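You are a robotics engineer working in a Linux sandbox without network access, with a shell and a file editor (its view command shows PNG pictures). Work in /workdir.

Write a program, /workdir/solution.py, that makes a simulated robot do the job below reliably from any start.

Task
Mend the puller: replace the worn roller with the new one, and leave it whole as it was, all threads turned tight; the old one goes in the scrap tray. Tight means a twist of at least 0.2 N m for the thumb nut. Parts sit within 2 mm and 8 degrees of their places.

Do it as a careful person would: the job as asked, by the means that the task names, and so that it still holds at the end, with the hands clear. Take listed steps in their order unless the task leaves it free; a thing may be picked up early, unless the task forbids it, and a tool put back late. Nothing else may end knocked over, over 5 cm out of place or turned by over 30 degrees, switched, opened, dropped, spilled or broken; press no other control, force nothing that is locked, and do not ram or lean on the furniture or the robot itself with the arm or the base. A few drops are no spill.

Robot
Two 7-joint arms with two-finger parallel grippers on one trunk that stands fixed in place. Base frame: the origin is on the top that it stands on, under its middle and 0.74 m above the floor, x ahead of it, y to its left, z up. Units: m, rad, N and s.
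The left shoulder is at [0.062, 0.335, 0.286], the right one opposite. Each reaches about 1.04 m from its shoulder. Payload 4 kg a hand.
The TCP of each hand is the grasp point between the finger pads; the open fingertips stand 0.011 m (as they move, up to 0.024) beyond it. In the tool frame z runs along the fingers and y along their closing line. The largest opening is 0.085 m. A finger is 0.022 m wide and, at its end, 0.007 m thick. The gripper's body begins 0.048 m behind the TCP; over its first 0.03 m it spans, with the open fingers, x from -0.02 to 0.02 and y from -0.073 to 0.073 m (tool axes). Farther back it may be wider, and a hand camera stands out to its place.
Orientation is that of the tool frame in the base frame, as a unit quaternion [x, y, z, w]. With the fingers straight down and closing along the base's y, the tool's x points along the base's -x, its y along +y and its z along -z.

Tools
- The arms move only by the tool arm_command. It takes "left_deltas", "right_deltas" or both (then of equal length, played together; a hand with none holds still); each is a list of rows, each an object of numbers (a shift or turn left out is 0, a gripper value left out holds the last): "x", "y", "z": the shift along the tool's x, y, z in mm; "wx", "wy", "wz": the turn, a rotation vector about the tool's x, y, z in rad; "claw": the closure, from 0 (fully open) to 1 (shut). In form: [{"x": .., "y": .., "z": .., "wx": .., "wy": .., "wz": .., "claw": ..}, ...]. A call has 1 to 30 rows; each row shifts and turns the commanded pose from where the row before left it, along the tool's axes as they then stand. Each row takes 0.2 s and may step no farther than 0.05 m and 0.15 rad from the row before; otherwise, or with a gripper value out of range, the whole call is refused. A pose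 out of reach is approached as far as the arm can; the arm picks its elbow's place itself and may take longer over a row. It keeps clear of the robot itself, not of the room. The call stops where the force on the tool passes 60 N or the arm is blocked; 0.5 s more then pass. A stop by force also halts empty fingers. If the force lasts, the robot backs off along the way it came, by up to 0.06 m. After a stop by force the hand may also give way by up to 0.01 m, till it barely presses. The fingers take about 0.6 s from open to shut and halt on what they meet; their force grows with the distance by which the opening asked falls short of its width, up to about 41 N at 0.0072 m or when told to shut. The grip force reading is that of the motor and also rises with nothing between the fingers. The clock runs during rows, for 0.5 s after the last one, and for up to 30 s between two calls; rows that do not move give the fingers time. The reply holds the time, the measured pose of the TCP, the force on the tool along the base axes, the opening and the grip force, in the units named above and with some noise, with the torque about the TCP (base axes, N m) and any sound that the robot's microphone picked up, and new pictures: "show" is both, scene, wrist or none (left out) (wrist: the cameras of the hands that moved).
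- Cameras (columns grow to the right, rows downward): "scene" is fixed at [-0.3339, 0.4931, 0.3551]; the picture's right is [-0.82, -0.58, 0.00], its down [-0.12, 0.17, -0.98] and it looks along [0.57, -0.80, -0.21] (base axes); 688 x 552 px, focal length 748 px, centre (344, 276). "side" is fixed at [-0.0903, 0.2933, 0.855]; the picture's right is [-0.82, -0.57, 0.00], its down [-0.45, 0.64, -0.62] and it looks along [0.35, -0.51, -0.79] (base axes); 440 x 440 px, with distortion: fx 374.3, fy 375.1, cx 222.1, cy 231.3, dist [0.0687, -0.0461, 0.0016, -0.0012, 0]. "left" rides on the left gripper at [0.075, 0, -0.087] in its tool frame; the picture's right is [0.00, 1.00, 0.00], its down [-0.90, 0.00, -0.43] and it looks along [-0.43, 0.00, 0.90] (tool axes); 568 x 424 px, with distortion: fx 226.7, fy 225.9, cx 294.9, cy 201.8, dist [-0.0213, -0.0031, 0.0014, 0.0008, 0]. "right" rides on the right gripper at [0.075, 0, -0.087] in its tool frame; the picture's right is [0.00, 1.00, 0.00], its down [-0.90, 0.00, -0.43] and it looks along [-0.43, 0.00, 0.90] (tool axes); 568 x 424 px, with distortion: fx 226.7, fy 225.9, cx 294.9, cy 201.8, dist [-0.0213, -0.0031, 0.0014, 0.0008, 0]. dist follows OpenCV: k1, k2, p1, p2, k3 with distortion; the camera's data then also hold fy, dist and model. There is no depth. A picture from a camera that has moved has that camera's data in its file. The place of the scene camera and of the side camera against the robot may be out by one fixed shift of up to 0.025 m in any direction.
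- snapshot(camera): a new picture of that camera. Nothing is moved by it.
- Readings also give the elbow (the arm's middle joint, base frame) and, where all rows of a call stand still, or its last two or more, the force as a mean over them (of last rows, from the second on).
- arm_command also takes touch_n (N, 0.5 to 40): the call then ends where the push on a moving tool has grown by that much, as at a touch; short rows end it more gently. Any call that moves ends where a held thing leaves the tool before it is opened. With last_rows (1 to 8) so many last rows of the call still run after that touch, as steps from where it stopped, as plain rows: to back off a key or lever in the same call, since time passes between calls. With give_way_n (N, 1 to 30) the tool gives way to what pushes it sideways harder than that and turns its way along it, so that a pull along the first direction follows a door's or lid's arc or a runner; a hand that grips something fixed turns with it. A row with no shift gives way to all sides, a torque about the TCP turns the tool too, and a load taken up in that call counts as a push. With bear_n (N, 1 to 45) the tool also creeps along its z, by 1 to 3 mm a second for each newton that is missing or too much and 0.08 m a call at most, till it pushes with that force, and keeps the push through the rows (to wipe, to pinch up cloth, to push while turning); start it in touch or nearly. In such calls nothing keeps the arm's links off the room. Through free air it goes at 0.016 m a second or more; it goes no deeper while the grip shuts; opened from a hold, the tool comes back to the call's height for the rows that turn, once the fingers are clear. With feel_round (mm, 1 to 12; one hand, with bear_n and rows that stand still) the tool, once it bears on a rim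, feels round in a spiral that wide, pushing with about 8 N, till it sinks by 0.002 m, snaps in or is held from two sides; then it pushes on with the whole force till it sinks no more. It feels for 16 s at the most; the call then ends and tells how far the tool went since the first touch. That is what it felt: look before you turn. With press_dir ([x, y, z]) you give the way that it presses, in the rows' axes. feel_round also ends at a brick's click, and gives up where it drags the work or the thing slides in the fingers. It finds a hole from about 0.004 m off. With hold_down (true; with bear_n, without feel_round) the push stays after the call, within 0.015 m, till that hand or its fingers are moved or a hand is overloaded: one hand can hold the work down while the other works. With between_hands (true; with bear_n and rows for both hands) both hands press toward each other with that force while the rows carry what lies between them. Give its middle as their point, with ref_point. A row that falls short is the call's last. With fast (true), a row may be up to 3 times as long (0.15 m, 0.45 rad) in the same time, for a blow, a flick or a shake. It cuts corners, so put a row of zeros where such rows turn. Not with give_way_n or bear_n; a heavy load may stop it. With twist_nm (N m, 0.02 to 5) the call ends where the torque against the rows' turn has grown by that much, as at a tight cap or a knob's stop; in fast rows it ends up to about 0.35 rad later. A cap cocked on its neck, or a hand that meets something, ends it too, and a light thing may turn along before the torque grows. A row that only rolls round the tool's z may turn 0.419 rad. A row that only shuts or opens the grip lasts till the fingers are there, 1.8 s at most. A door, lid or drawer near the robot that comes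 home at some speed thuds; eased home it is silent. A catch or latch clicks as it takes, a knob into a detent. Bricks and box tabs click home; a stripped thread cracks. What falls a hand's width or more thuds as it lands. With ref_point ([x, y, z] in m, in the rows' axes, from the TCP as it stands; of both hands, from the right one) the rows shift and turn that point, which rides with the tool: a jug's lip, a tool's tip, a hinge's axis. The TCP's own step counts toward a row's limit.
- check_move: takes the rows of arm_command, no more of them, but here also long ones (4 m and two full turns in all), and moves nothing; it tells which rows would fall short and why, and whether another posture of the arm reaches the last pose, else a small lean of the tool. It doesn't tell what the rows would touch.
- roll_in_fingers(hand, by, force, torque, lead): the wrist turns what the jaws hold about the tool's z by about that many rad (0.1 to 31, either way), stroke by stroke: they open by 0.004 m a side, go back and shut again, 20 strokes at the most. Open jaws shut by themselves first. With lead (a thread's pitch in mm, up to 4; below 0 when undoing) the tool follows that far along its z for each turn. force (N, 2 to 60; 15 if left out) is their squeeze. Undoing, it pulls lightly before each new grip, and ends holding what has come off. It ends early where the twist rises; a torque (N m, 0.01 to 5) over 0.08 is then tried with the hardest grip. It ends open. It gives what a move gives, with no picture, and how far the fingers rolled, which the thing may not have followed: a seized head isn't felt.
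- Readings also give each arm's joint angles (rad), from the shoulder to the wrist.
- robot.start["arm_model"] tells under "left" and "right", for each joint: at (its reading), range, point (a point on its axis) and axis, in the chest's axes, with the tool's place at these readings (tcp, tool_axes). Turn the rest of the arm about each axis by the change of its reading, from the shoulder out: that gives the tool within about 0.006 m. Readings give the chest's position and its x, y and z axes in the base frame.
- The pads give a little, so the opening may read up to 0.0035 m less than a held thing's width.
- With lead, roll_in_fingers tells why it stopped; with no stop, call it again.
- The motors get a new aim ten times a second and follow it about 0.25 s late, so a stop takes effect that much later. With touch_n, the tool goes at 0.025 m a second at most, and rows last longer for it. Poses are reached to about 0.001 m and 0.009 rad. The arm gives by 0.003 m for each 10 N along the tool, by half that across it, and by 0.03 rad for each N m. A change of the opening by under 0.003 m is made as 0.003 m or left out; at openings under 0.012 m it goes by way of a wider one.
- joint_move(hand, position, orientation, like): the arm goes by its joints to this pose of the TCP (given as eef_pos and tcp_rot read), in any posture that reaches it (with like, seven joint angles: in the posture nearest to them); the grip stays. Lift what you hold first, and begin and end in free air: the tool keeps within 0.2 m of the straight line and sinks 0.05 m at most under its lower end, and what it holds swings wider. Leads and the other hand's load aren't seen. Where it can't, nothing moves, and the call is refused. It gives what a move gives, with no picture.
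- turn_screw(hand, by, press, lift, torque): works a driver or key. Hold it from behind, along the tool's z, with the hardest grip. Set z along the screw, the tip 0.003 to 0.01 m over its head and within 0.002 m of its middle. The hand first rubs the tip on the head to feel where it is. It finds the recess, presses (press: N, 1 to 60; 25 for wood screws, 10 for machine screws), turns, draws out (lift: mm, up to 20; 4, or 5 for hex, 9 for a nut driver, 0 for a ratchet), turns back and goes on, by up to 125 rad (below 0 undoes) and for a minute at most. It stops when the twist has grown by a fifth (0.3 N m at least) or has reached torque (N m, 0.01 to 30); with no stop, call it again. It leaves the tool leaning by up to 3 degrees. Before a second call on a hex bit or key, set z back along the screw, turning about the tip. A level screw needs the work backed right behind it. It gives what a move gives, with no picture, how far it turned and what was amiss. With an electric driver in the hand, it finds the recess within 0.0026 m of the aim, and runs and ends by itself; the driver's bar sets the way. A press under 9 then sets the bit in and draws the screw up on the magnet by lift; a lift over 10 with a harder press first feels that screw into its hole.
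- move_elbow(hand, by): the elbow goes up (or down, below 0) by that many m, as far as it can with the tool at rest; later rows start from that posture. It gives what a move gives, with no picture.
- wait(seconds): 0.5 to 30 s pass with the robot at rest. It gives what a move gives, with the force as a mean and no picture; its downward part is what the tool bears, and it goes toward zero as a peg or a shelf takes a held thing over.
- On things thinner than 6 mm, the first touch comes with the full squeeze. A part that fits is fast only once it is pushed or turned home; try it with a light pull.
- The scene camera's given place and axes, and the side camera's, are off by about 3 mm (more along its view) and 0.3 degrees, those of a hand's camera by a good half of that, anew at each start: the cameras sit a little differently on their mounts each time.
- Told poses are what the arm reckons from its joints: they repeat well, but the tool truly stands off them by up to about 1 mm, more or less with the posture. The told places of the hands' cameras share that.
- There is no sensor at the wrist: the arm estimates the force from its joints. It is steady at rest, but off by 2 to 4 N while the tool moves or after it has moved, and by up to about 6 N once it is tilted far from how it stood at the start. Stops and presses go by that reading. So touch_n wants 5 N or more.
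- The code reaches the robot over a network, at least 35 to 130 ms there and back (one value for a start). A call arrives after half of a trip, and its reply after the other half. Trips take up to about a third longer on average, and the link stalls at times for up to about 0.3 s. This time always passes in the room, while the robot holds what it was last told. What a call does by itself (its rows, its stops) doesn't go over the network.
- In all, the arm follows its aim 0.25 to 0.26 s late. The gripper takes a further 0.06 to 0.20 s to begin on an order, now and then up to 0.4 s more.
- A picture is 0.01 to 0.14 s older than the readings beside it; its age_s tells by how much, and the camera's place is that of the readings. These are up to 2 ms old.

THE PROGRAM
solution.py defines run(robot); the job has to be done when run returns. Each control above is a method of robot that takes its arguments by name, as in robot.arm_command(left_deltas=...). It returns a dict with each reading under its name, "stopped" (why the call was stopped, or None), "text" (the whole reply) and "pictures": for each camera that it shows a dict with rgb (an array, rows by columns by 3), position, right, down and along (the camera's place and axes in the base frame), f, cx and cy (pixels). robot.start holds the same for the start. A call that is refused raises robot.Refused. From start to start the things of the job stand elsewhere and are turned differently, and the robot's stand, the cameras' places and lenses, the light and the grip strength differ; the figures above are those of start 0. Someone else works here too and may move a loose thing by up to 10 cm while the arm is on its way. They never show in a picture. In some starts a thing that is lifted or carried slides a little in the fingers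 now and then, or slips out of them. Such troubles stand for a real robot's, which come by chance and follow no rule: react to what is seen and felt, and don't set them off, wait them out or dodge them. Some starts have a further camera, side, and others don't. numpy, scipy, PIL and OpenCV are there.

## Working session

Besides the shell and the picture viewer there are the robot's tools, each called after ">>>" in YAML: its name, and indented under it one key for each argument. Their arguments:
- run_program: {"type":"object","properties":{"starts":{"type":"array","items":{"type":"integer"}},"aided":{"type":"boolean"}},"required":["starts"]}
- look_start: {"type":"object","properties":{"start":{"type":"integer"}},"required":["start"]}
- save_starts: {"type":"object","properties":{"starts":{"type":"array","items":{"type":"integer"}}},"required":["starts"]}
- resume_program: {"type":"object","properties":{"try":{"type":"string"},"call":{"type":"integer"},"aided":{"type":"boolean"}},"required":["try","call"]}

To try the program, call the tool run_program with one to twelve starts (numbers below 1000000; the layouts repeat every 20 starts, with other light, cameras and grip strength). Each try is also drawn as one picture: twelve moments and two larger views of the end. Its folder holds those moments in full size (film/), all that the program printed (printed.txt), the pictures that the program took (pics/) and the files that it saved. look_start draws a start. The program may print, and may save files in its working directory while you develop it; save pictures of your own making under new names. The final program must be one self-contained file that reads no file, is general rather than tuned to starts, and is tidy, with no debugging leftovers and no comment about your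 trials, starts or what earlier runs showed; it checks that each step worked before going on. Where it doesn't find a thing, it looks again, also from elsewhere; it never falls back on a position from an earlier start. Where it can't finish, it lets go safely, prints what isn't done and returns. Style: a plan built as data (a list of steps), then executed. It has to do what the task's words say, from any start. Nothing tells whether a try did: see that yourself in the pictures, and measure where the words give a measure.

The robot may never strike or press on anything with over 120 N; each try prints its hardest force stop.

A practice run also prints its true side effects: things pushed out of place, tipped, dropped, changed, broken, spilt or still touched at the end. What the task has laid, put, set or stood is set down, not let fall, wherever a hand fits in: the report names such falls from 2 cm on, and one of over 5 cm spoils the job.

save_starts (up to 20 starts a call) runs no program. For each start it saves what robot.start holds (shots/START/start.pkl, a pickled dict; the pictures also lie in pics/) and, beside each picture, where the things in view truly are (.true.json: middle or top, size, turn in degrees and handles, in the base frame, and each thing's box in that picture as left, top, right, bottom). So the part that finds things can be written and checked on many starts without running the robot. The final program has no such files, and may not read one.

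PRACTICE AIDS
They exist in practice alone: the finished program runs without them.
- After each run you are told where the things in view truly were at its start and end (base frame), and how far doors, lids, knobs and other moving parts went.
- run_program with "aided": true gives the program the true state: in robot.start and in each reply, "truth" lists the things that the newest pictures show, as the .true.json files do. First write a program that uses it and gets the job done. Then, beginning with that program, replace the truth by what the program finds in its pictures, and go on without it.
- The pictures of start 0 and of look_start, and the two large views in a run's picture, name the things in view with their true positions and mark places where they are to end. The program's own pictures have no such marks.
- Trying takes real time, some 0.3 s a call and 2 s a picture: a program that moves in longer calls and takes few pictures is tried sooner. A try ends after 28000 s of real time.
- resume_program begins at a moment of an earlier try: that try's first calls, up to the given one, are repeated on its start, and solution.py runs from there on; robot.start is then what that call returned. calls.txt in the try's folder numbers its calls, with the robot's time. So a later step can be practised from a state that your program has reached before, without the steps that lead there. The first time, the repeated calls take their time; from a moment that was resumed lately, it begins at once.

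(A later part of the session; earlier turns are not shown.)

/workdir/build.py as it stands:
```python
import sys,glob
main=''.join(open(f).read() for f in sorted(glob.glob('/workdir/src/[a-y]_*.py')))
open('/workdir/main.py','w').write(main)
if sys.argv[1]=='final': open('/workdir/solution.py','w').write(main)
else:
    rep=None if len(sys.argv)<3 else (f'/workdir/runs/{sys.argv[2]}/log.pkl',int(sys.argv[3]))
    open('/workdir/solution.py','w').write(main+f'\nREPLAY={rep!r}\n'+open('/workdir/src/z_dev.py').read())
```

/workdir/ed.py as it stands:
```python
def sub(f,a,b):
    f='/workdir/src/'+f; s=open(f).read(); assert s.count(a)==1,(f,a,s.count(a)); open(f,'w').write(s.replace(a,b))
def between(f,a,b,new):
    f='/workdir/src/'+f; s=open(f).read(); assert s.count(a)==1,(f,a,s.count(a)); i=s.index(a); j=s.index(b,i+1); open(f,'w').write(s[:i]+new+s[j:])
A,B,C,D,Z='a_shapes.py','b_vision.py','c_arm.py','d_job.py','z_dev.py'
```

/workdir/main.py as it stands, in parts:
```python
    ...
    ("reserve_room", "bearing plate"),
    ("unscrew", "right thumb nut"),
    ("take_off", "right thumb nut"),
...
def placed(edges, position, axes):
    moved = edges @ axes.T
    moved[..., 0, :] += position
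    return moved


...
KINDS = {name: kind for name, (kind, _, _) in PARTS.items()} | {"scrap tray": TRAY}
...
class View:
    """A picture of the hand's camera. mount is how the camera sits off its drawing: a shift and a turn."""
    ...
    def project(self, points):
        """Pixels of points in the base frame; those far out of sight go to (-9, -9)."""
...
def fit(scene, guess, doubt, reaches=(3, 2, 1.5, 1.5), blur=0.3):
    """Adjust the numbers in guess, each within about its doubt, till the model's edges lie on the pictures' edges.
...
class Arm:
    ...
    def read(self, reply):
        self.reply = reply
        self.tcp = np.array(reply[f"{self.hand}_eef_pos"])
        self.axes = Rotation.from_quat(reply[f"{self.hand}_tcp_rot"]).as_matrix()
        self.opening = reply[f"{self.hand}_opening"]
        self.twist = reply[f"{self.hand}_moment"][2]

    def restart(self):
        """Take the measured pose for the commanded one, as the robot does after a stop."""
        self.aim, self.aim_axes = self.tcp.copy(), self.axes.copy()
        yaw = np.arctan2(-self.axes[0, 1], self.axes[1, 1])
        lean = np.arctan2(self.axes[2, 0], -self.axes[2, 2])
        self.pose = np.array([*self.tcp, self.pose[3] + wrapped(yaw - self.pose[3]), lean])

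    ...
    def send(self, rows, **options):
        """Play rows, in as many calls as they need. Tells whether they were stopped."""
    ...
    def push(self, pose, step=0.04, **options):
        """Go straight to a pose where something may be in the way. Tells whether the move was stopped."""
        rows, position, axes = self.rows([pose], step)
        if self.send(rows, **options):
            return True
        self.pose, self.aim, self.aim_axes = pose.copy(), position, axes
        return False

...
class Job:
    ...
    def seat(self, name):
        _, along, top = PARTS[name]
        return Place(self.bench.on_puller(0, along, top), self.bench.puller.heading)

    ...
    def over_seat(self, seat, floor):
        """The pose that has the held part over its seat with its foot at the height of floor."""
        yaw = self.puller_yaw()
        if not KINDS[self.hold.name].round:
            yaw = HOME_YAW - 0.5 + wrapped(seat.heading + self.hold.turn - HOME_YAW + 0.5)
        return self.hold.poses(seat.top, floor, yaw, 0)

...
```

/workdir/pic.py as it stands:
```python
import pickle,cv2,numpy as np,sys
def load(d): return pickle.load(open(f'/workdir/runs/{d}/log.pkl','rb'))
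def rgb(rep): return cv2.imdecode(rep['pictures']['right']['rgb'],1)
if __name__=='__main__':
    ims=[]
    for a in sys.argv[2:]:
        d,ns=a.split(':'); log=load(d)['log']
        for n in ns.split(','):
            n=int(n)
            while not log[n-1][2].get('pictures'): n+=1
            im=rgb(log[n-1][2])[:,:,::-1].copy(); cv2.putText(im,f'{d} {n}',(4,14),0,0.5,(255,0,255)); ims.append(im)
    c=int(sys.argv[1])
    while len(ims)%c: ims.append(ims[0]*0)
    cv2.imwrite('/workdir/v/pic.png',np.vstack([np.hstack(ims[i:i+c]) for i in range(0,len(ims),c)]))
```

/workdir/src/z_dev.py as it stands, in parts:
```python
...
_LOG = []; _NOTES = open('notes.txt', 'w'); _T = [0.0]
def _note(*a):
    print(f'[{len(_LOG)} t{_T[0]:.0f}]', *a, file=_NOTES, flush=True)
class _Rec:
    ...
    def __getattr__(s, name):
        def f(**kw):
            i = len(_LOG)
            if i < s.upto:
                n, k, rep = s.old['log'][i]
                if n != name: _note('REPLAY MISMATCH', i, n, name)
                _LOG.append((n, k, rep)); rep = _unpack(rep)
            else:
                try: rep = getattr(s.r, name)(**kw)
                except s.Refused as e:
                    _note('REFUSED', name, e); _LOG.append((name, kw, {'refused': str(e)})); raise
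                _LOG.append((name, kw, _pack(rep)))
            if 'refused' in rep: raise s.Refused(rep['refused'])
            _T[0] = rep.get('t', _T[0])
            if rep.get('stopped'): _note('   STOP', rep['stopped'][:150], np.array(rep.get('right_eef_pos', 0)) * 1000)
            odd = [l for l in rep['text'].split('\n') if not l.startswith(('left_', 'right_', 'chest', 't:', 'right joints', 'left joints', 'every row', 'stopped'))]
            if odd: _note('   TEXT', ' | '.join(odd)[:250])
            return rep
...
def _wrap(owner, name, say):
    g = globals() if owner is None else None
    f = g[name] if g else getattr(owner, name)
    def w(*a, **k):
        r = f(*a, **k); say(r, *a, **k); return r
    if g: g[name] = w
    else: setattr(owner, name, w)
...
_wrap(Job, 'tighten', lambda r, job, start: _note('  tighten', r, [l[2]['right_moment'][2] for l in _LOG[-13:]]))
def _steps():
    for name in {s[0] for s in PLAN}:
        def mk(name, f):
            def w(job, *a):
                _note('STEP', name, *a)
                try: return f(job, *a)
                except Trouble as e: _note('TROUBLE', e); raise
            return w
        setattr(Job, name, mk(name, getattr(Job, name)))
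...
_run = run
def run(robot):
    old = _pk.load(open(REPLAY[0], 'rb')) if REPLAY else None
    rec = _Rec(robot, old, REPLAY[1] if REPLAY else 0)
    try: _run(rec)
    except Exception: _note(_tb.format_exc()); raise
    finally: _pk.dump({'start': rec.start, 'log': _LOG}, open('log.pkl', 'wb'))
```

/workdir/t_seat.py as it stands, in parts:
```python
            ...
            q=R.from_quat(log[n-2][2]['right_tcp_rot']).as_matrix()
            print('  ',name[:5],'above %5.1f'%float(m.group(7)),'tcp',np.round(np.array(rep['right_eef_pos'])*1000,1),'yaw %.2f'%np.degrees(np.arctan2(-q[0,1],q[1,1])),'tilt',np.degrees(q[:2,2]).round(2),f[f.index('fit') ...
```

View /workdir/v/pic.png

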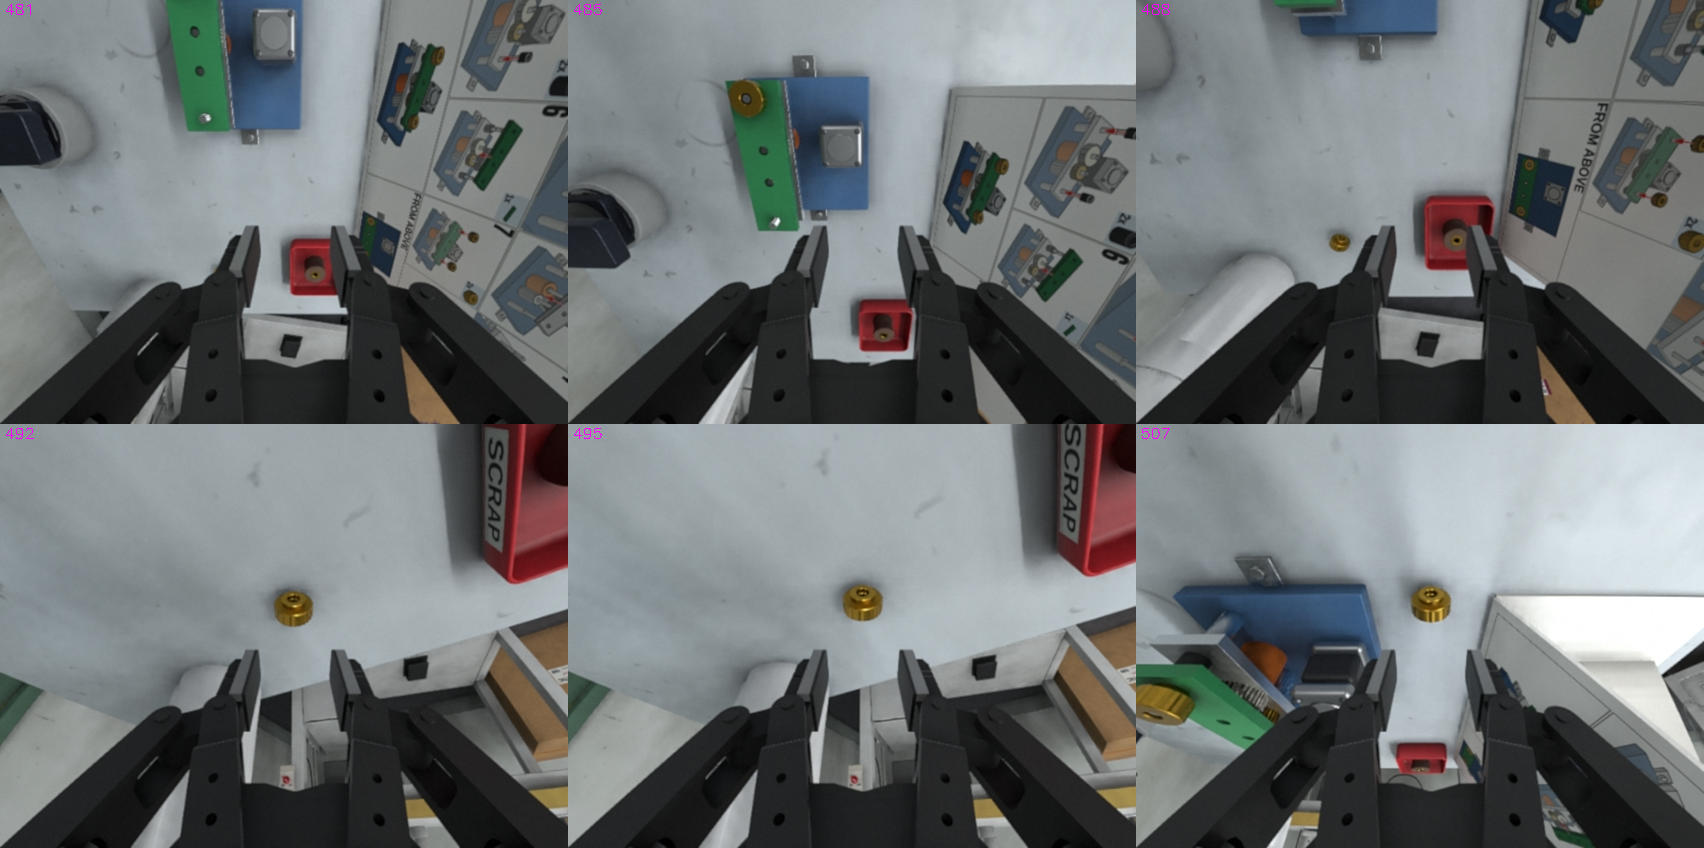

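```bash
cd /workdir; python3 - <<'E'
from pic import *
import main as M
from scipy.spatial.transform import Rotation as R
log=load('014_start58')['log']
mount=np.array([-0.5,0,2.5,2.1,-0.2,0.1])/1000
ims=[]
for n in [492,507,512,516,520,526,529,542,546,550,557,593]:
    rep=log[n-1][2]; p=dict(rep['pictures']['right']); p['rgb']=rgb(rep)
    v=M.View(p,np.array(rep['right_eef_pos']),mount)
    ts=[t for t in rep['truth'] if t['name']=='thumb nut' and abs(t['centre'][2]-0.082)>0.003]
    if not ts: continue
    t=ts[0]; print(n,t)
    c=v.project(np.array([t['centre']]))[0]; d=np.linalg.norm(v.eye-t['centre']); h=max(12,int(0.025*227/d))
    im=cv2.getRectSubPix(p['rgb'][:,:,::-1].copy(),(2*h,2*h),tuple(map(float,c))); im=cv2.resize(im,(300,300),interpolation=cv2.INTER_CUBIC); cv2.putText(im,str(n),(4,14),0,0.5,(255,0,255)); ims.append(im)
while len(ims)%4: ims.append(ims[0]*0)
cv2.imwrite('v/pic.png',np.vstack([np.hstack(ims[i:i+4]) for i in range(0,len(ims),4)]))
E
```

```text
492 {'name': 'thumb nut', 'centre': [0.202, -0.255, 0.013], 'size': [0.027, 0.026, 0.015], 'yaw': -29.0, 'tilt': 90, 'foot_top_z': [-0.004, 0.03]}
507 {'name': 'thumb nut', 'centre': [0.387, 0.147, 0.013], 'size': [0.027, 0.026, 0.015], 'yaw': 1.0, 'tilt': 90, 'foot_top_z': [-0.004, 0.03]}
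512 {'name': 'thumb nut', 'centre': [0.387, 0.147, 0.013], 'size': [0.027, 0.026, 0.015], 'yaw': 1.0, 'tilt': 90, 'foot_top_z': [-0.004, 0.03]}
516 {'name': 'thumb nut', 'centre': [0.387, 0.147, 0.013], 'size': [0.027, 0.026, 0.015], 'yaw': 1.0, 'tilt': 90, 'foot_top_z': [-0.004, 0.03]}
520 {'name': 'thumb nut', 'centre': [0.387, 0.147, 0.013], 'size': [0.027, 0.026, 0.015], 'yaw': 1.0, 'tilt': 90, 'foot_top_z': [-0.004, 0.03]}
526 {'name': 'thumb nut', 'centre': [0.387, 0.147, 0.013], 'size': [0.027, 0.026, 0.015], 'yaw': 1.0, 'tilt': 90, 'foot_top_z': [-0.004, 0.03]}
529 {'name': 'thumb nut', 'centre': [0.387, 0.147, 0.013], 'size': [0.027, 0.026, 0.015], 'yaw': 1.0, 'tilt': 90, 'foot_top_z': [-0.004, 0.03]}
542 {'name': 'thumb nut', 'centre': [0.387, 0.147, 0.013], 'size': [0.027, 0.026, 0.015], 'yaw': 1.0, 'tilt': 90, 'foot_top_z': [-0.004, 0.03]}
546 {'name': 'thumb nut', 'centre': [0.387, 0.147, 0.013], 'size': [0.027, 0.026, 0.015], 'yaw': 1.0, 'tilt': 90, 'foot_top_z': [-0.004, 0.03]}
550 {'name': 'thumb nut', 'centre': [0.387, 0.147, 0.013], 'size': [0.027, 0.026, 0.015], 'yaw': 1.0, 'tilt': 90, 'foot_top_z': [-0.004, 0.03]}
557 {'name': 'thumb nut', 'centre': [0.241, 0.016, 0.109], 'size': [0.027, 0.026, 0.015], 'yaw': -33.0, 'tilt': 90, 'foot_top_z': [0.092, 0.126]}
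593 {'name': 'thumb nut', 'centre': [0.333, -0.036, 0.013], 'size': [0.027, 0.026, 0.015], 'yaw': -33.0, 'tilt': 90, 'foot_top_z': [-0.004, 0.03]}
```

View /workdir/v/pic.png

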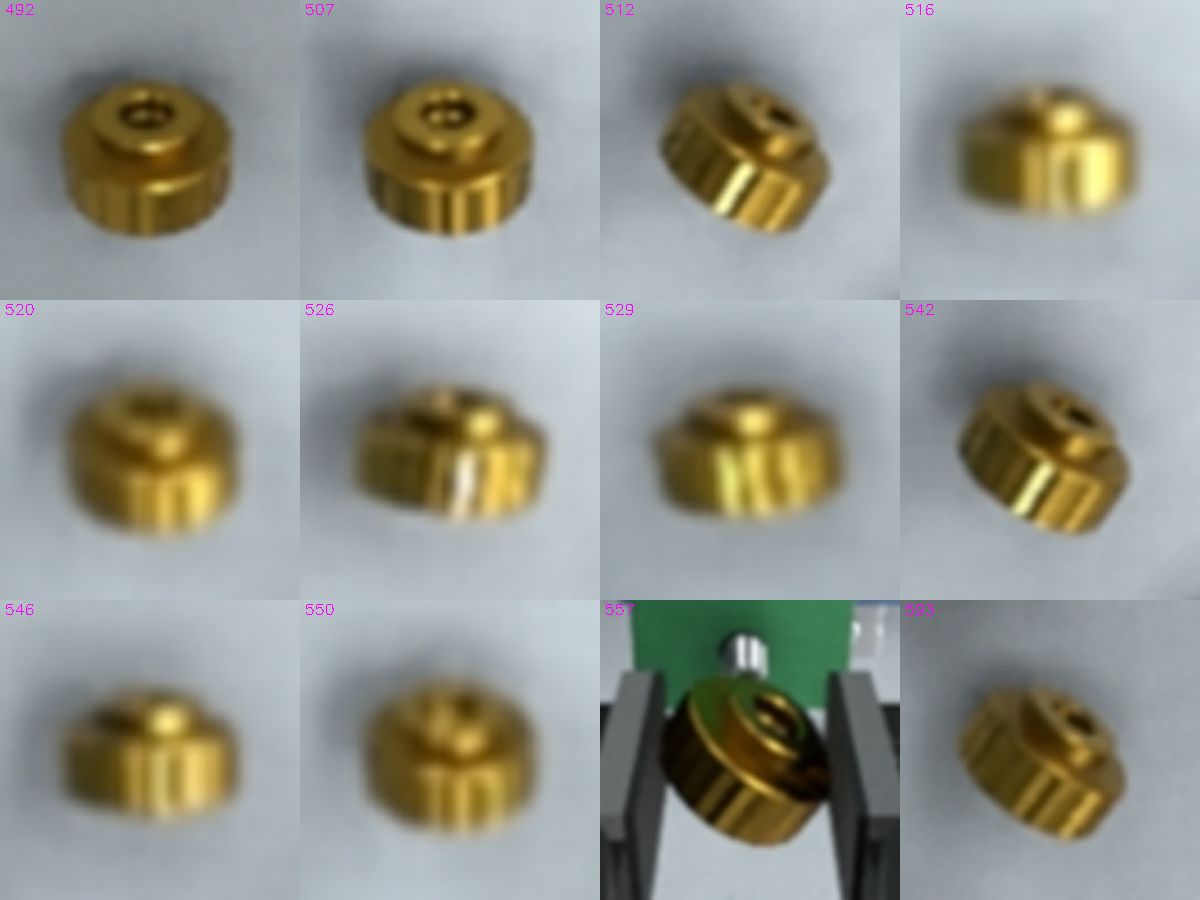

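```bash
cd /workdir; python3 - <<'E'
from ed import *
sub(Z,"""            i = len(_LOG)
""","""            i = len(_LOG)
            if i == s.upto and s.old and 'experiment' in globals() and not _JOB[1:]: _JOB.append(1); raise _Hand()
""")
sub(Z,"""def _note(*a):""","""_JOB = []
class _Hand(BaseException): pass
def _note(*a):""")
sub(Z,"""    try: _run(rec)
""","""    try:
        try: _run(rec)
        except _Hand: experiment(_JOB[0])
""")
sub(Z,"""def _steps():""","""_wrap(Job, '__init__', lambda r, job, robot: _JOB.append(job))
def _steps():""")
sub(Z,"'every row', 'stopped'))]","'every row', 'stopped', 'head pan'))]")
open('build.py','w').write('''import sys,glob
main=''.join(open(f).read() for f in sorted(glob.glob('/workdir/src/[a-y]_*.py')))
open('/workdir/main.py','w').write(main)
args=[a for a in sys.argv[1:] if not a.endswith('.py')]; extra=''.join(open(a).read() for a in sys.argv[1:] if a.endswith('.py'))
if args[0]=='final': open('/workdir/solution.py','w').write(main)
else:
    rep=None if len(args)<2 else (f'/workdir/runs/{args[1]}/log.pkl',int(args[2]))
    open('/workdir/solution.py','w').write(main+f'\\nREPLAY={rep!r}\\n'+open('/workdir/src/z_dev.py').read()+'\\n'+extra)
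''')
E
mkdir -p exp; cat > exp/plate.py <<'E'
def experiment(job):
    arm=job.arm; seat=job.seat('bearing plate')
    top=job.over_seat(seat,0.081); bottom=job.over_seat(seat,0.060)
    def tilt():
        hold, kind, view = job.hold, KINDS[job.hold.name], arm.view(job.mount)
        def scene(n):
            axes = Rotation.from_rotvec([0, *n[3:]]).as_matrix() @ hold.axes
            return [(view, placed(placed(kind.edges, hold.top + n[:3], axes), view.tcp, view.tool))]
        return fit(scene,np.zeros(5),[0.003, 0.0005, 0.0005, 0.05, 0.01],(5,3,2,1.5))[0]*1000
    def say(tag,t0):
        print(tag,'foot %.1f'%(60+(arm.tcp[2]-bottom[2])*1000),'xy',(arm.tcp-bottom[:3])[:2]*1000,'F',arm.reply['right_force'],'dt %.1f'%(arm.reply['t']-t0),(arm.reply['stopped'] or '')[:90],'hold',tilt(),flush=True)
    offs=[(0,0,0),(0.7,0,0),(-0.7,0,0),(-1.4,0,0),(0,0.8,0),(0,-0.8,0),(-0.4,0,0.6)]
    for method in ('t10','t20','wiggle','bear','feel'):
        for o in offs:
            off=np.array([o[0]/1000,o[1]/1000,0,np.radians(o[2]),0])
            arm.push(top,0.004); arm.push(top+off,0.004); t0=arm.reply['t']
            try:
                if method=='t10': arm.push(bottom+off,0.004,touch_n=10)
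                if method=='t20': arm.push(bottom+off,0.004,touch_n=20)
                if method=='wiggle':
                    way=[]
                    for k,z in enumerate(np.arange(0.077,0.068,-0.0005)):
                        a=k*2.4; way.append(job.over_seat(seat,z)+off+np.array([np.cos(a),np.sin(a),0,0,0])*0.0012)
                    way.append(job.over_seat(seat,0.068)+off)
                    rows,p,ax=arm.rows(way,0.01)
                    if not arm.send(rows,touch_n=20): arm.pose,arm.aim,arm.aim_axes=way[-1],p,ax; arm.push(bottom+off,0.004,touch_n=10)
                if method=='bear':
                    arm.send([{'x':0.0}]*10,bear_n=15); arm.restart()
                if method=='feel':
                    arm.send([{'x':0.0}]*3,bear_n=12,feel_round=2); arm.restart(); print([l for l in arm.reply['text'].split('\n') if not l.startswith(('left','right','chest'))])
            except Trouble as e: print('trouble',e)
            say(f'{method} {o}',t0)
    arm.push(top,0.004)
E
python3 build.py dev 014_start57 237 exp/plate.py; python3 -c "import solution"; rm -f notes.txt
```

```text
(no output)
```

>>> resume_program:
  try: "014_start57"
  call: 237
  aided: true

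```text
start 57: the program ran to its end; ended at 714 s after 148 calls; force stops 0; side effects: ef middle is still touched; picture: runs/015_start57/film.png
truly, at the start (base frame, m): roller middle [0.321, 0.128, 0.015], turned 149.0 degrees; knurled wheel middle [0.19, 0.008, 0.029], turned -90.0 degrees; bearing plate middle [0.19, 0.025, 0.049], turned -90.0 degrees; large gear middle [0.19, 0.04, 0.058], turned -90.0 degrees; small gear middle [0.19, 0.008, 0.058], turned -90.0 degrees; gear cover middle [0.19, 0.025, 0.071], turned -90.0 degrees; spacer middle [0.19, -0.035, 0.06], turned -90.0 degrees; thumb nut middle [0.19, 0.085, 0.082], turned -90.0 degrees; thumb nut middle [0.19, -0.035, 0.082], turned -90.0 degrees; worn roller middle [0.19, 0.04, 0.029], turned -90.0 degrees; scrap top [0.32, -0.29, 0.004], turned -90.0 degrees; elastic puller leaflet middle [0.479, -0.115, 0.133], turned -90.0 degrees; scrap tray middle [0.32, -0.29, 0.014], turned -90.0 degrees; tension unit leaflet middle [0.479, 0.485, 0.133], turned -90.0 degrees
truly, at the end (base frame, m): roller middle [0.19, 0.04, 0.029], turned 149.0 degrees; knurled wheel middle [0.19, 0.008, 0.029], turned -90.0 degrees; bearing plate middle [0.191, 0.025, 0.089], turned -90.0 degrees; large gear middle [0.26, -0.145, 0.005], turned -90.0 degrees; small gear middle [0.18, 0.143, 0.005], turned -45.0 degrees; gear cover middle [0.115, -0.073, 0.004], turned -89.0 degrees; spacer middle [0.278, 0.17, 0.007], turned -90.0 degrees; spacer middle [0.234, -0.109, 0.007], turned -90.0 degrees; thumb nut middle [0.179, -0.099, 0.008], turned 54.0 degrees; thumb nut middle [0.278, -0.091, 0.008], turned 55.0 degrees; worn roller middle [0.321, -0.288, 0.019], turned -60.0 degrees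; scrap top [0.32, -0.29, 0.004], turned -90.0 degrees; elastic puller leaflet middle [0.479, -0.115, 0.133], turned -90.0 degrees; tension unit leaflet middle [0.479, 0.485, 0.133], turned -90.0 degrees; scrap tray middle [0.32, -0.29, 0.014], turned -90.0 degrees
nd bears again, or is held from two sides; the commanded pose is now the measured one']
feel (0, 0, 0) foot 41.7 xy [0.4 0. ] F [-0.8, -1.7, 2.1] dt 7.3 stopped in row 3 (right hand): it sank and bears again, or is held from two sides; the com hold [ 0.1 -0.4 -1.7 37.4  9.2]
['t: 650.7', 'the right tool went since the first touch: [-0.0012, -0.001, -0.0305]', 'stopped in row 3 (right hand): it sank and bears again, or is held from two sides; the commanded pose is now the measured one']
feel (0.7, 0, 0) foot 41.5 xy [-0.8 -0.2] F [0.4, -1.4, 0.8] dt 6.4 stopped in row 3 (right hand): it sank and bears again, or is held from two sides; the com hold [-0.1  0.1 -3.8 -4.3 -0.5]
['t: 674.3', 'the right tool went since the first touch: [0.0004, -0.001, -0.0003]']
feel (-0.7, 0, 0) foot 41.2 xy [-0.6 -1.1] F [2.4, -0.3, 8.5] dt 19.6  hold [ 0.1 -0.3 -2.5 25.3  3.8]
['t: 681.6', 'the right tool went since the first touch: [-0.0001, -0.0005, -0.0052]', 'stopped in row 3 (right hand): it sank and bears again, or is held from two sides; the commanded pose is now the measured one']
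feel (-1.4, 0, 0) foot 66.1 xy [-1.1 -0.6] F [1.9, -2.0, 1.2] dt 3.2 stopped in row 3 (right hand): it sank and bears again, or is held from two sides; the com hold [-0.8  0.1 -3.2 71.5  2.4]
['t: 691.6', 'the right tool went since the first touch: [0.0003, -0.0015, -0.0334]', 'stopped in row 3 (right hand): it sank and bears again, or is held from two sides; the commanded pose is now the measured one']
feel (0, 0.8, 0) foot 41.1 xy [ 0.5 -0.8] F [0.7, -0.4, 2.4] dt 7.1 stopped in row 3 (right hand): it sank and bears again, or is held from two sides; the com hold [ 0.1 -0.3 -3.  24.8  8. ]
['t: 700.0', 'the right tool went since the first touch: [0.0004, 0.0008, -0.0305]', 'stopped in row 3 (right hand): it sank and bears again, or is held from two sides; the commanded pose is now the measured one']
feel (0, -0.8, 0) foot 41.0 xy [-0.1 -0.2] F [1.3, -0.8, 1.2] dt 4.3 stopped in row 3 (right hand): it sank and bears again, or is held from two sides; the com hold [ 0.2 -0.5 -1.9 49.8 12.2]
['t: 710.7', 'the right tool went since the first touch: [-0.0003, -0.0015, -0.0306]', 'stopped in row 3 (right hand): it sank and bears again, or is held from two sides; the commanded pose is now the measured one']
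feel (-0.4, 0, 0.6) foot 40.8 xy [-0.3 -0.7] F [0.2, -2.1, 3.7] dt 6.4 stopped in row 3 (right hand): it sank and bears again, or is held from two sides; the com hold [ 0.1 -0.4 -2.5 34.2  9.4]
```

```bash
cd /workdir; grep -v "^\['t:" runs/015_start57/printed.txt | sed 's/stopped in row/row/; s/(right hand): the force on the tool changed by as much as was asked; the//' | cut -c1-190 | head -30
```

```text
t10 (0, 0, 0) foot 75.6 xy [0.3 0.2] F [0.1, -0.4, 3.9] dt 1.3 row 4   hold [ 0.3  0.1 -0.5  1.4  0.5]
t10 (0.7, 0, 0) foot 75.5 xy [0.  0.1] F [0.6, -2.5, 1.8] dt 1.3 row 4   hold [ 0.3  0.1 -0.6  2.2  0.7]
t10 (-0.7, 0, 0) foot 75.5 xy [-0.3  0. ] F [1.2, -1.5, 2.7] dt 1.3 row 4   hold [ 0.3  0.1 -0.6  2.1  0.5]
t10 (-1.4, 0, 0) foot 59.8 xy [-1.2 -0.3] F [0.4, -0.6, 1.3] dt 1.7  hold [ 0.2  0.1 -0.7 39.1 -0.5]
t10 (0, 0.8, 0) foot 75.4 xy [0.1 0.5] F [-0.3, -1.7, 3.2] dt 1.4 row 4   hold [ 0.2  0.1 -0.7 13.8  0.7]
t10 (0, -0.8, 0) foot 59.9 xy [-0.2 -0.5] F [-0.2, -0.9, 1.0] dt 1.7  hold [ 0.2  0.1 -1.  15.9 -0.5]
t10 (-0.4, 0, 0.6) foot 75.4 xy [-0.2  0.2] F [2.1, -1.7, 3.6] dt 1.4 row 4   hold [ 0.2  0.1 -0.9  1.6  1.7]
t20 (0, 0, 0) foot 74.5 xy [-0.2  0.2] F [1.1, -0.4, 0.1] dt 1.6 row 5   hold [ 0.   0.1 -1.6 -2.4  1.5]
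t20 (0.7, 0, 0) foot 74.1 xy [0.4 0.3] F [-0.1, -1.6, 0.5] dt 1.7 row 6   hold [-0.   0.1 -1.9 -0.4  0.9]
t20 (-0.7, 0, 0) foot 60.7 xy [-1.  -0.8] F [1.0, -1.9, 1.7] dt 1.8  hold [ 0.   0.1 -2.  -0.1 -0.2]
t20 (-1.4, 0, 0) foot 60.2 xy [-1.  -1.1] F [0.0, -1.0, 0.6] dt 1.7  hold [ 0.   0.2 -2.  -1.3 -0.7]
t20 (0, 0.8, 0) foot 74.0 xy [0.4 0.5] F [1.1, -1.7, 2.7] dt 1.7 row 6   hold [-0.1  0.1 -2.  -2.5  1. ]
t20 (0, -0.8, 0) foot 59.6 xy [-0.6 -0.9] F [1.1, -0.5, 0.3] dt 1.8  hold [ 0.   0.1 -2.2  2.8 -0.4]
t20 (-0.4, 0, 0.6) foot 60.1 xy [-0.5  0.1] F [1.5, -1.2, 0.9] dt 1.7  hold [-0.1  0.1 -1.9 65.7 -1.3]
wiggle (0, 0, 0) foot 59.6 xy [-0.4  0. ] F [-0.5, -1.2, 1.0] dt 5.4  hold [-0.3  0.1 -1.9 61.2 -1.2]
wiggle (0.7, 0, 0) foot 60.1 xy [0.  0.1] F [0.2, -1.2, -0.1] dt 5.4  hold [-0.2  0.1 -2.1 53.9 -1.7]
wiggle (-0.7, 0, 0) foot 60.1 xy [-1.   0.1] F [1.3, -1.7, 1.1] dt 5.4  hold [-0.3  0.2 -2.  54.2 -1.3]
wiggle (-1.4, 0, 0) foot 73.4 xy [-1.2 -0.4] F [0.5, -2.2, 0.5] dt 5.5 row 3   hold [-0.1  0.1 -2.7 -0.6  0.8]
wiggle (0, 0.8, 0) foot 73.0 xy [-0.7  0.5] F [-0.5, -2.2, 2.9] dt 5.5 row 3   hold [-0.1  0.1 -2.8 -3.9  1.2]
wiggle (0, -0.8, 0) foot 59.7 xy [ 0.3 -0.6] F [0.0, -0.1, 0.4] dt 5.5  hold [-0.1  0.1 -3.  -3.3 -0.7]
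wiggle (-0.4, 0, 0.6) foot 72.0 xy [-0.6  0.2] F [1.3, -1.0, -0.4] dt 5.4 row 3   hold [-0.1  0.1 -2.8 -3.   1.5]
bear (0, 0, 0) foot 73.1 xy [0.2 0.6] F [-0.4, -4.3, 13.2] dt 2.6  hold [-0.1  0.1 -2.8 -1.9  1. ]
bear (0.7, 0, 0) foot 73.1 xy [0.3 0.6] F [-1.7, -3.0, 12.4] dt 2.5  hold [-0.1  0.1 -2.9 -1.6  1.2]
bear (-0.7, 0, 0) foot 47.8 xy [-0.3 -0.5] F [0.5, -0.6, 0.2] dt 2.6  hold [  0.2  -0.4  -1.4 -20.5  10.3]
bear (-1.4, 0, 0) foot 57.0 xy [-0.9 -0.4] F [-0.5, -0.5, 1.6] dt 2.5  hold [-0.1  0.1 -2.8 63.4 -0. ]
bear (0, 0.8, 0) foot 72.4 xy [-0.5  0.8] F [-0.6, -5.6, 15.9] dt 2.6  hold [-0.2  0.1 -3.2  3.9  0.9]
bear (0, -0.8, 0) foot 47.8 xy [ 0.3 -0.8] F [0.9, -1.3, 1.0] dt 2.6  hold [-0.1  0.1 -3.2  0.1 -0.5]
bear (-0.4, 0, 0.6) foot 59.5 xy [-0.4  0. ] F [0.6, -0.6, 0.3] dt 2.5  hold [-0.8  0.1 -2.7 81.8 -1. ]
feel (0, 0, 0) foot 41.7 xy [0.4 0. ] F [-0.8, -1.7, 2.1] dt 7.3 row 3 (right hand): it sank and bears again, or is held from two sides; the com hold [ 0.1 -0.4 -1.7 37.4  9.2]
feel (0.7, 0, 0) foot 41.5 xy [-0.8 -0.2] F [0.4, -1.4, 0.8] dt 6.4 row 3 (right hand): it sank and bears again, or is held from two sides; the com hold [-0.1  0.1 -3.8 -4.3 -0.5]
```

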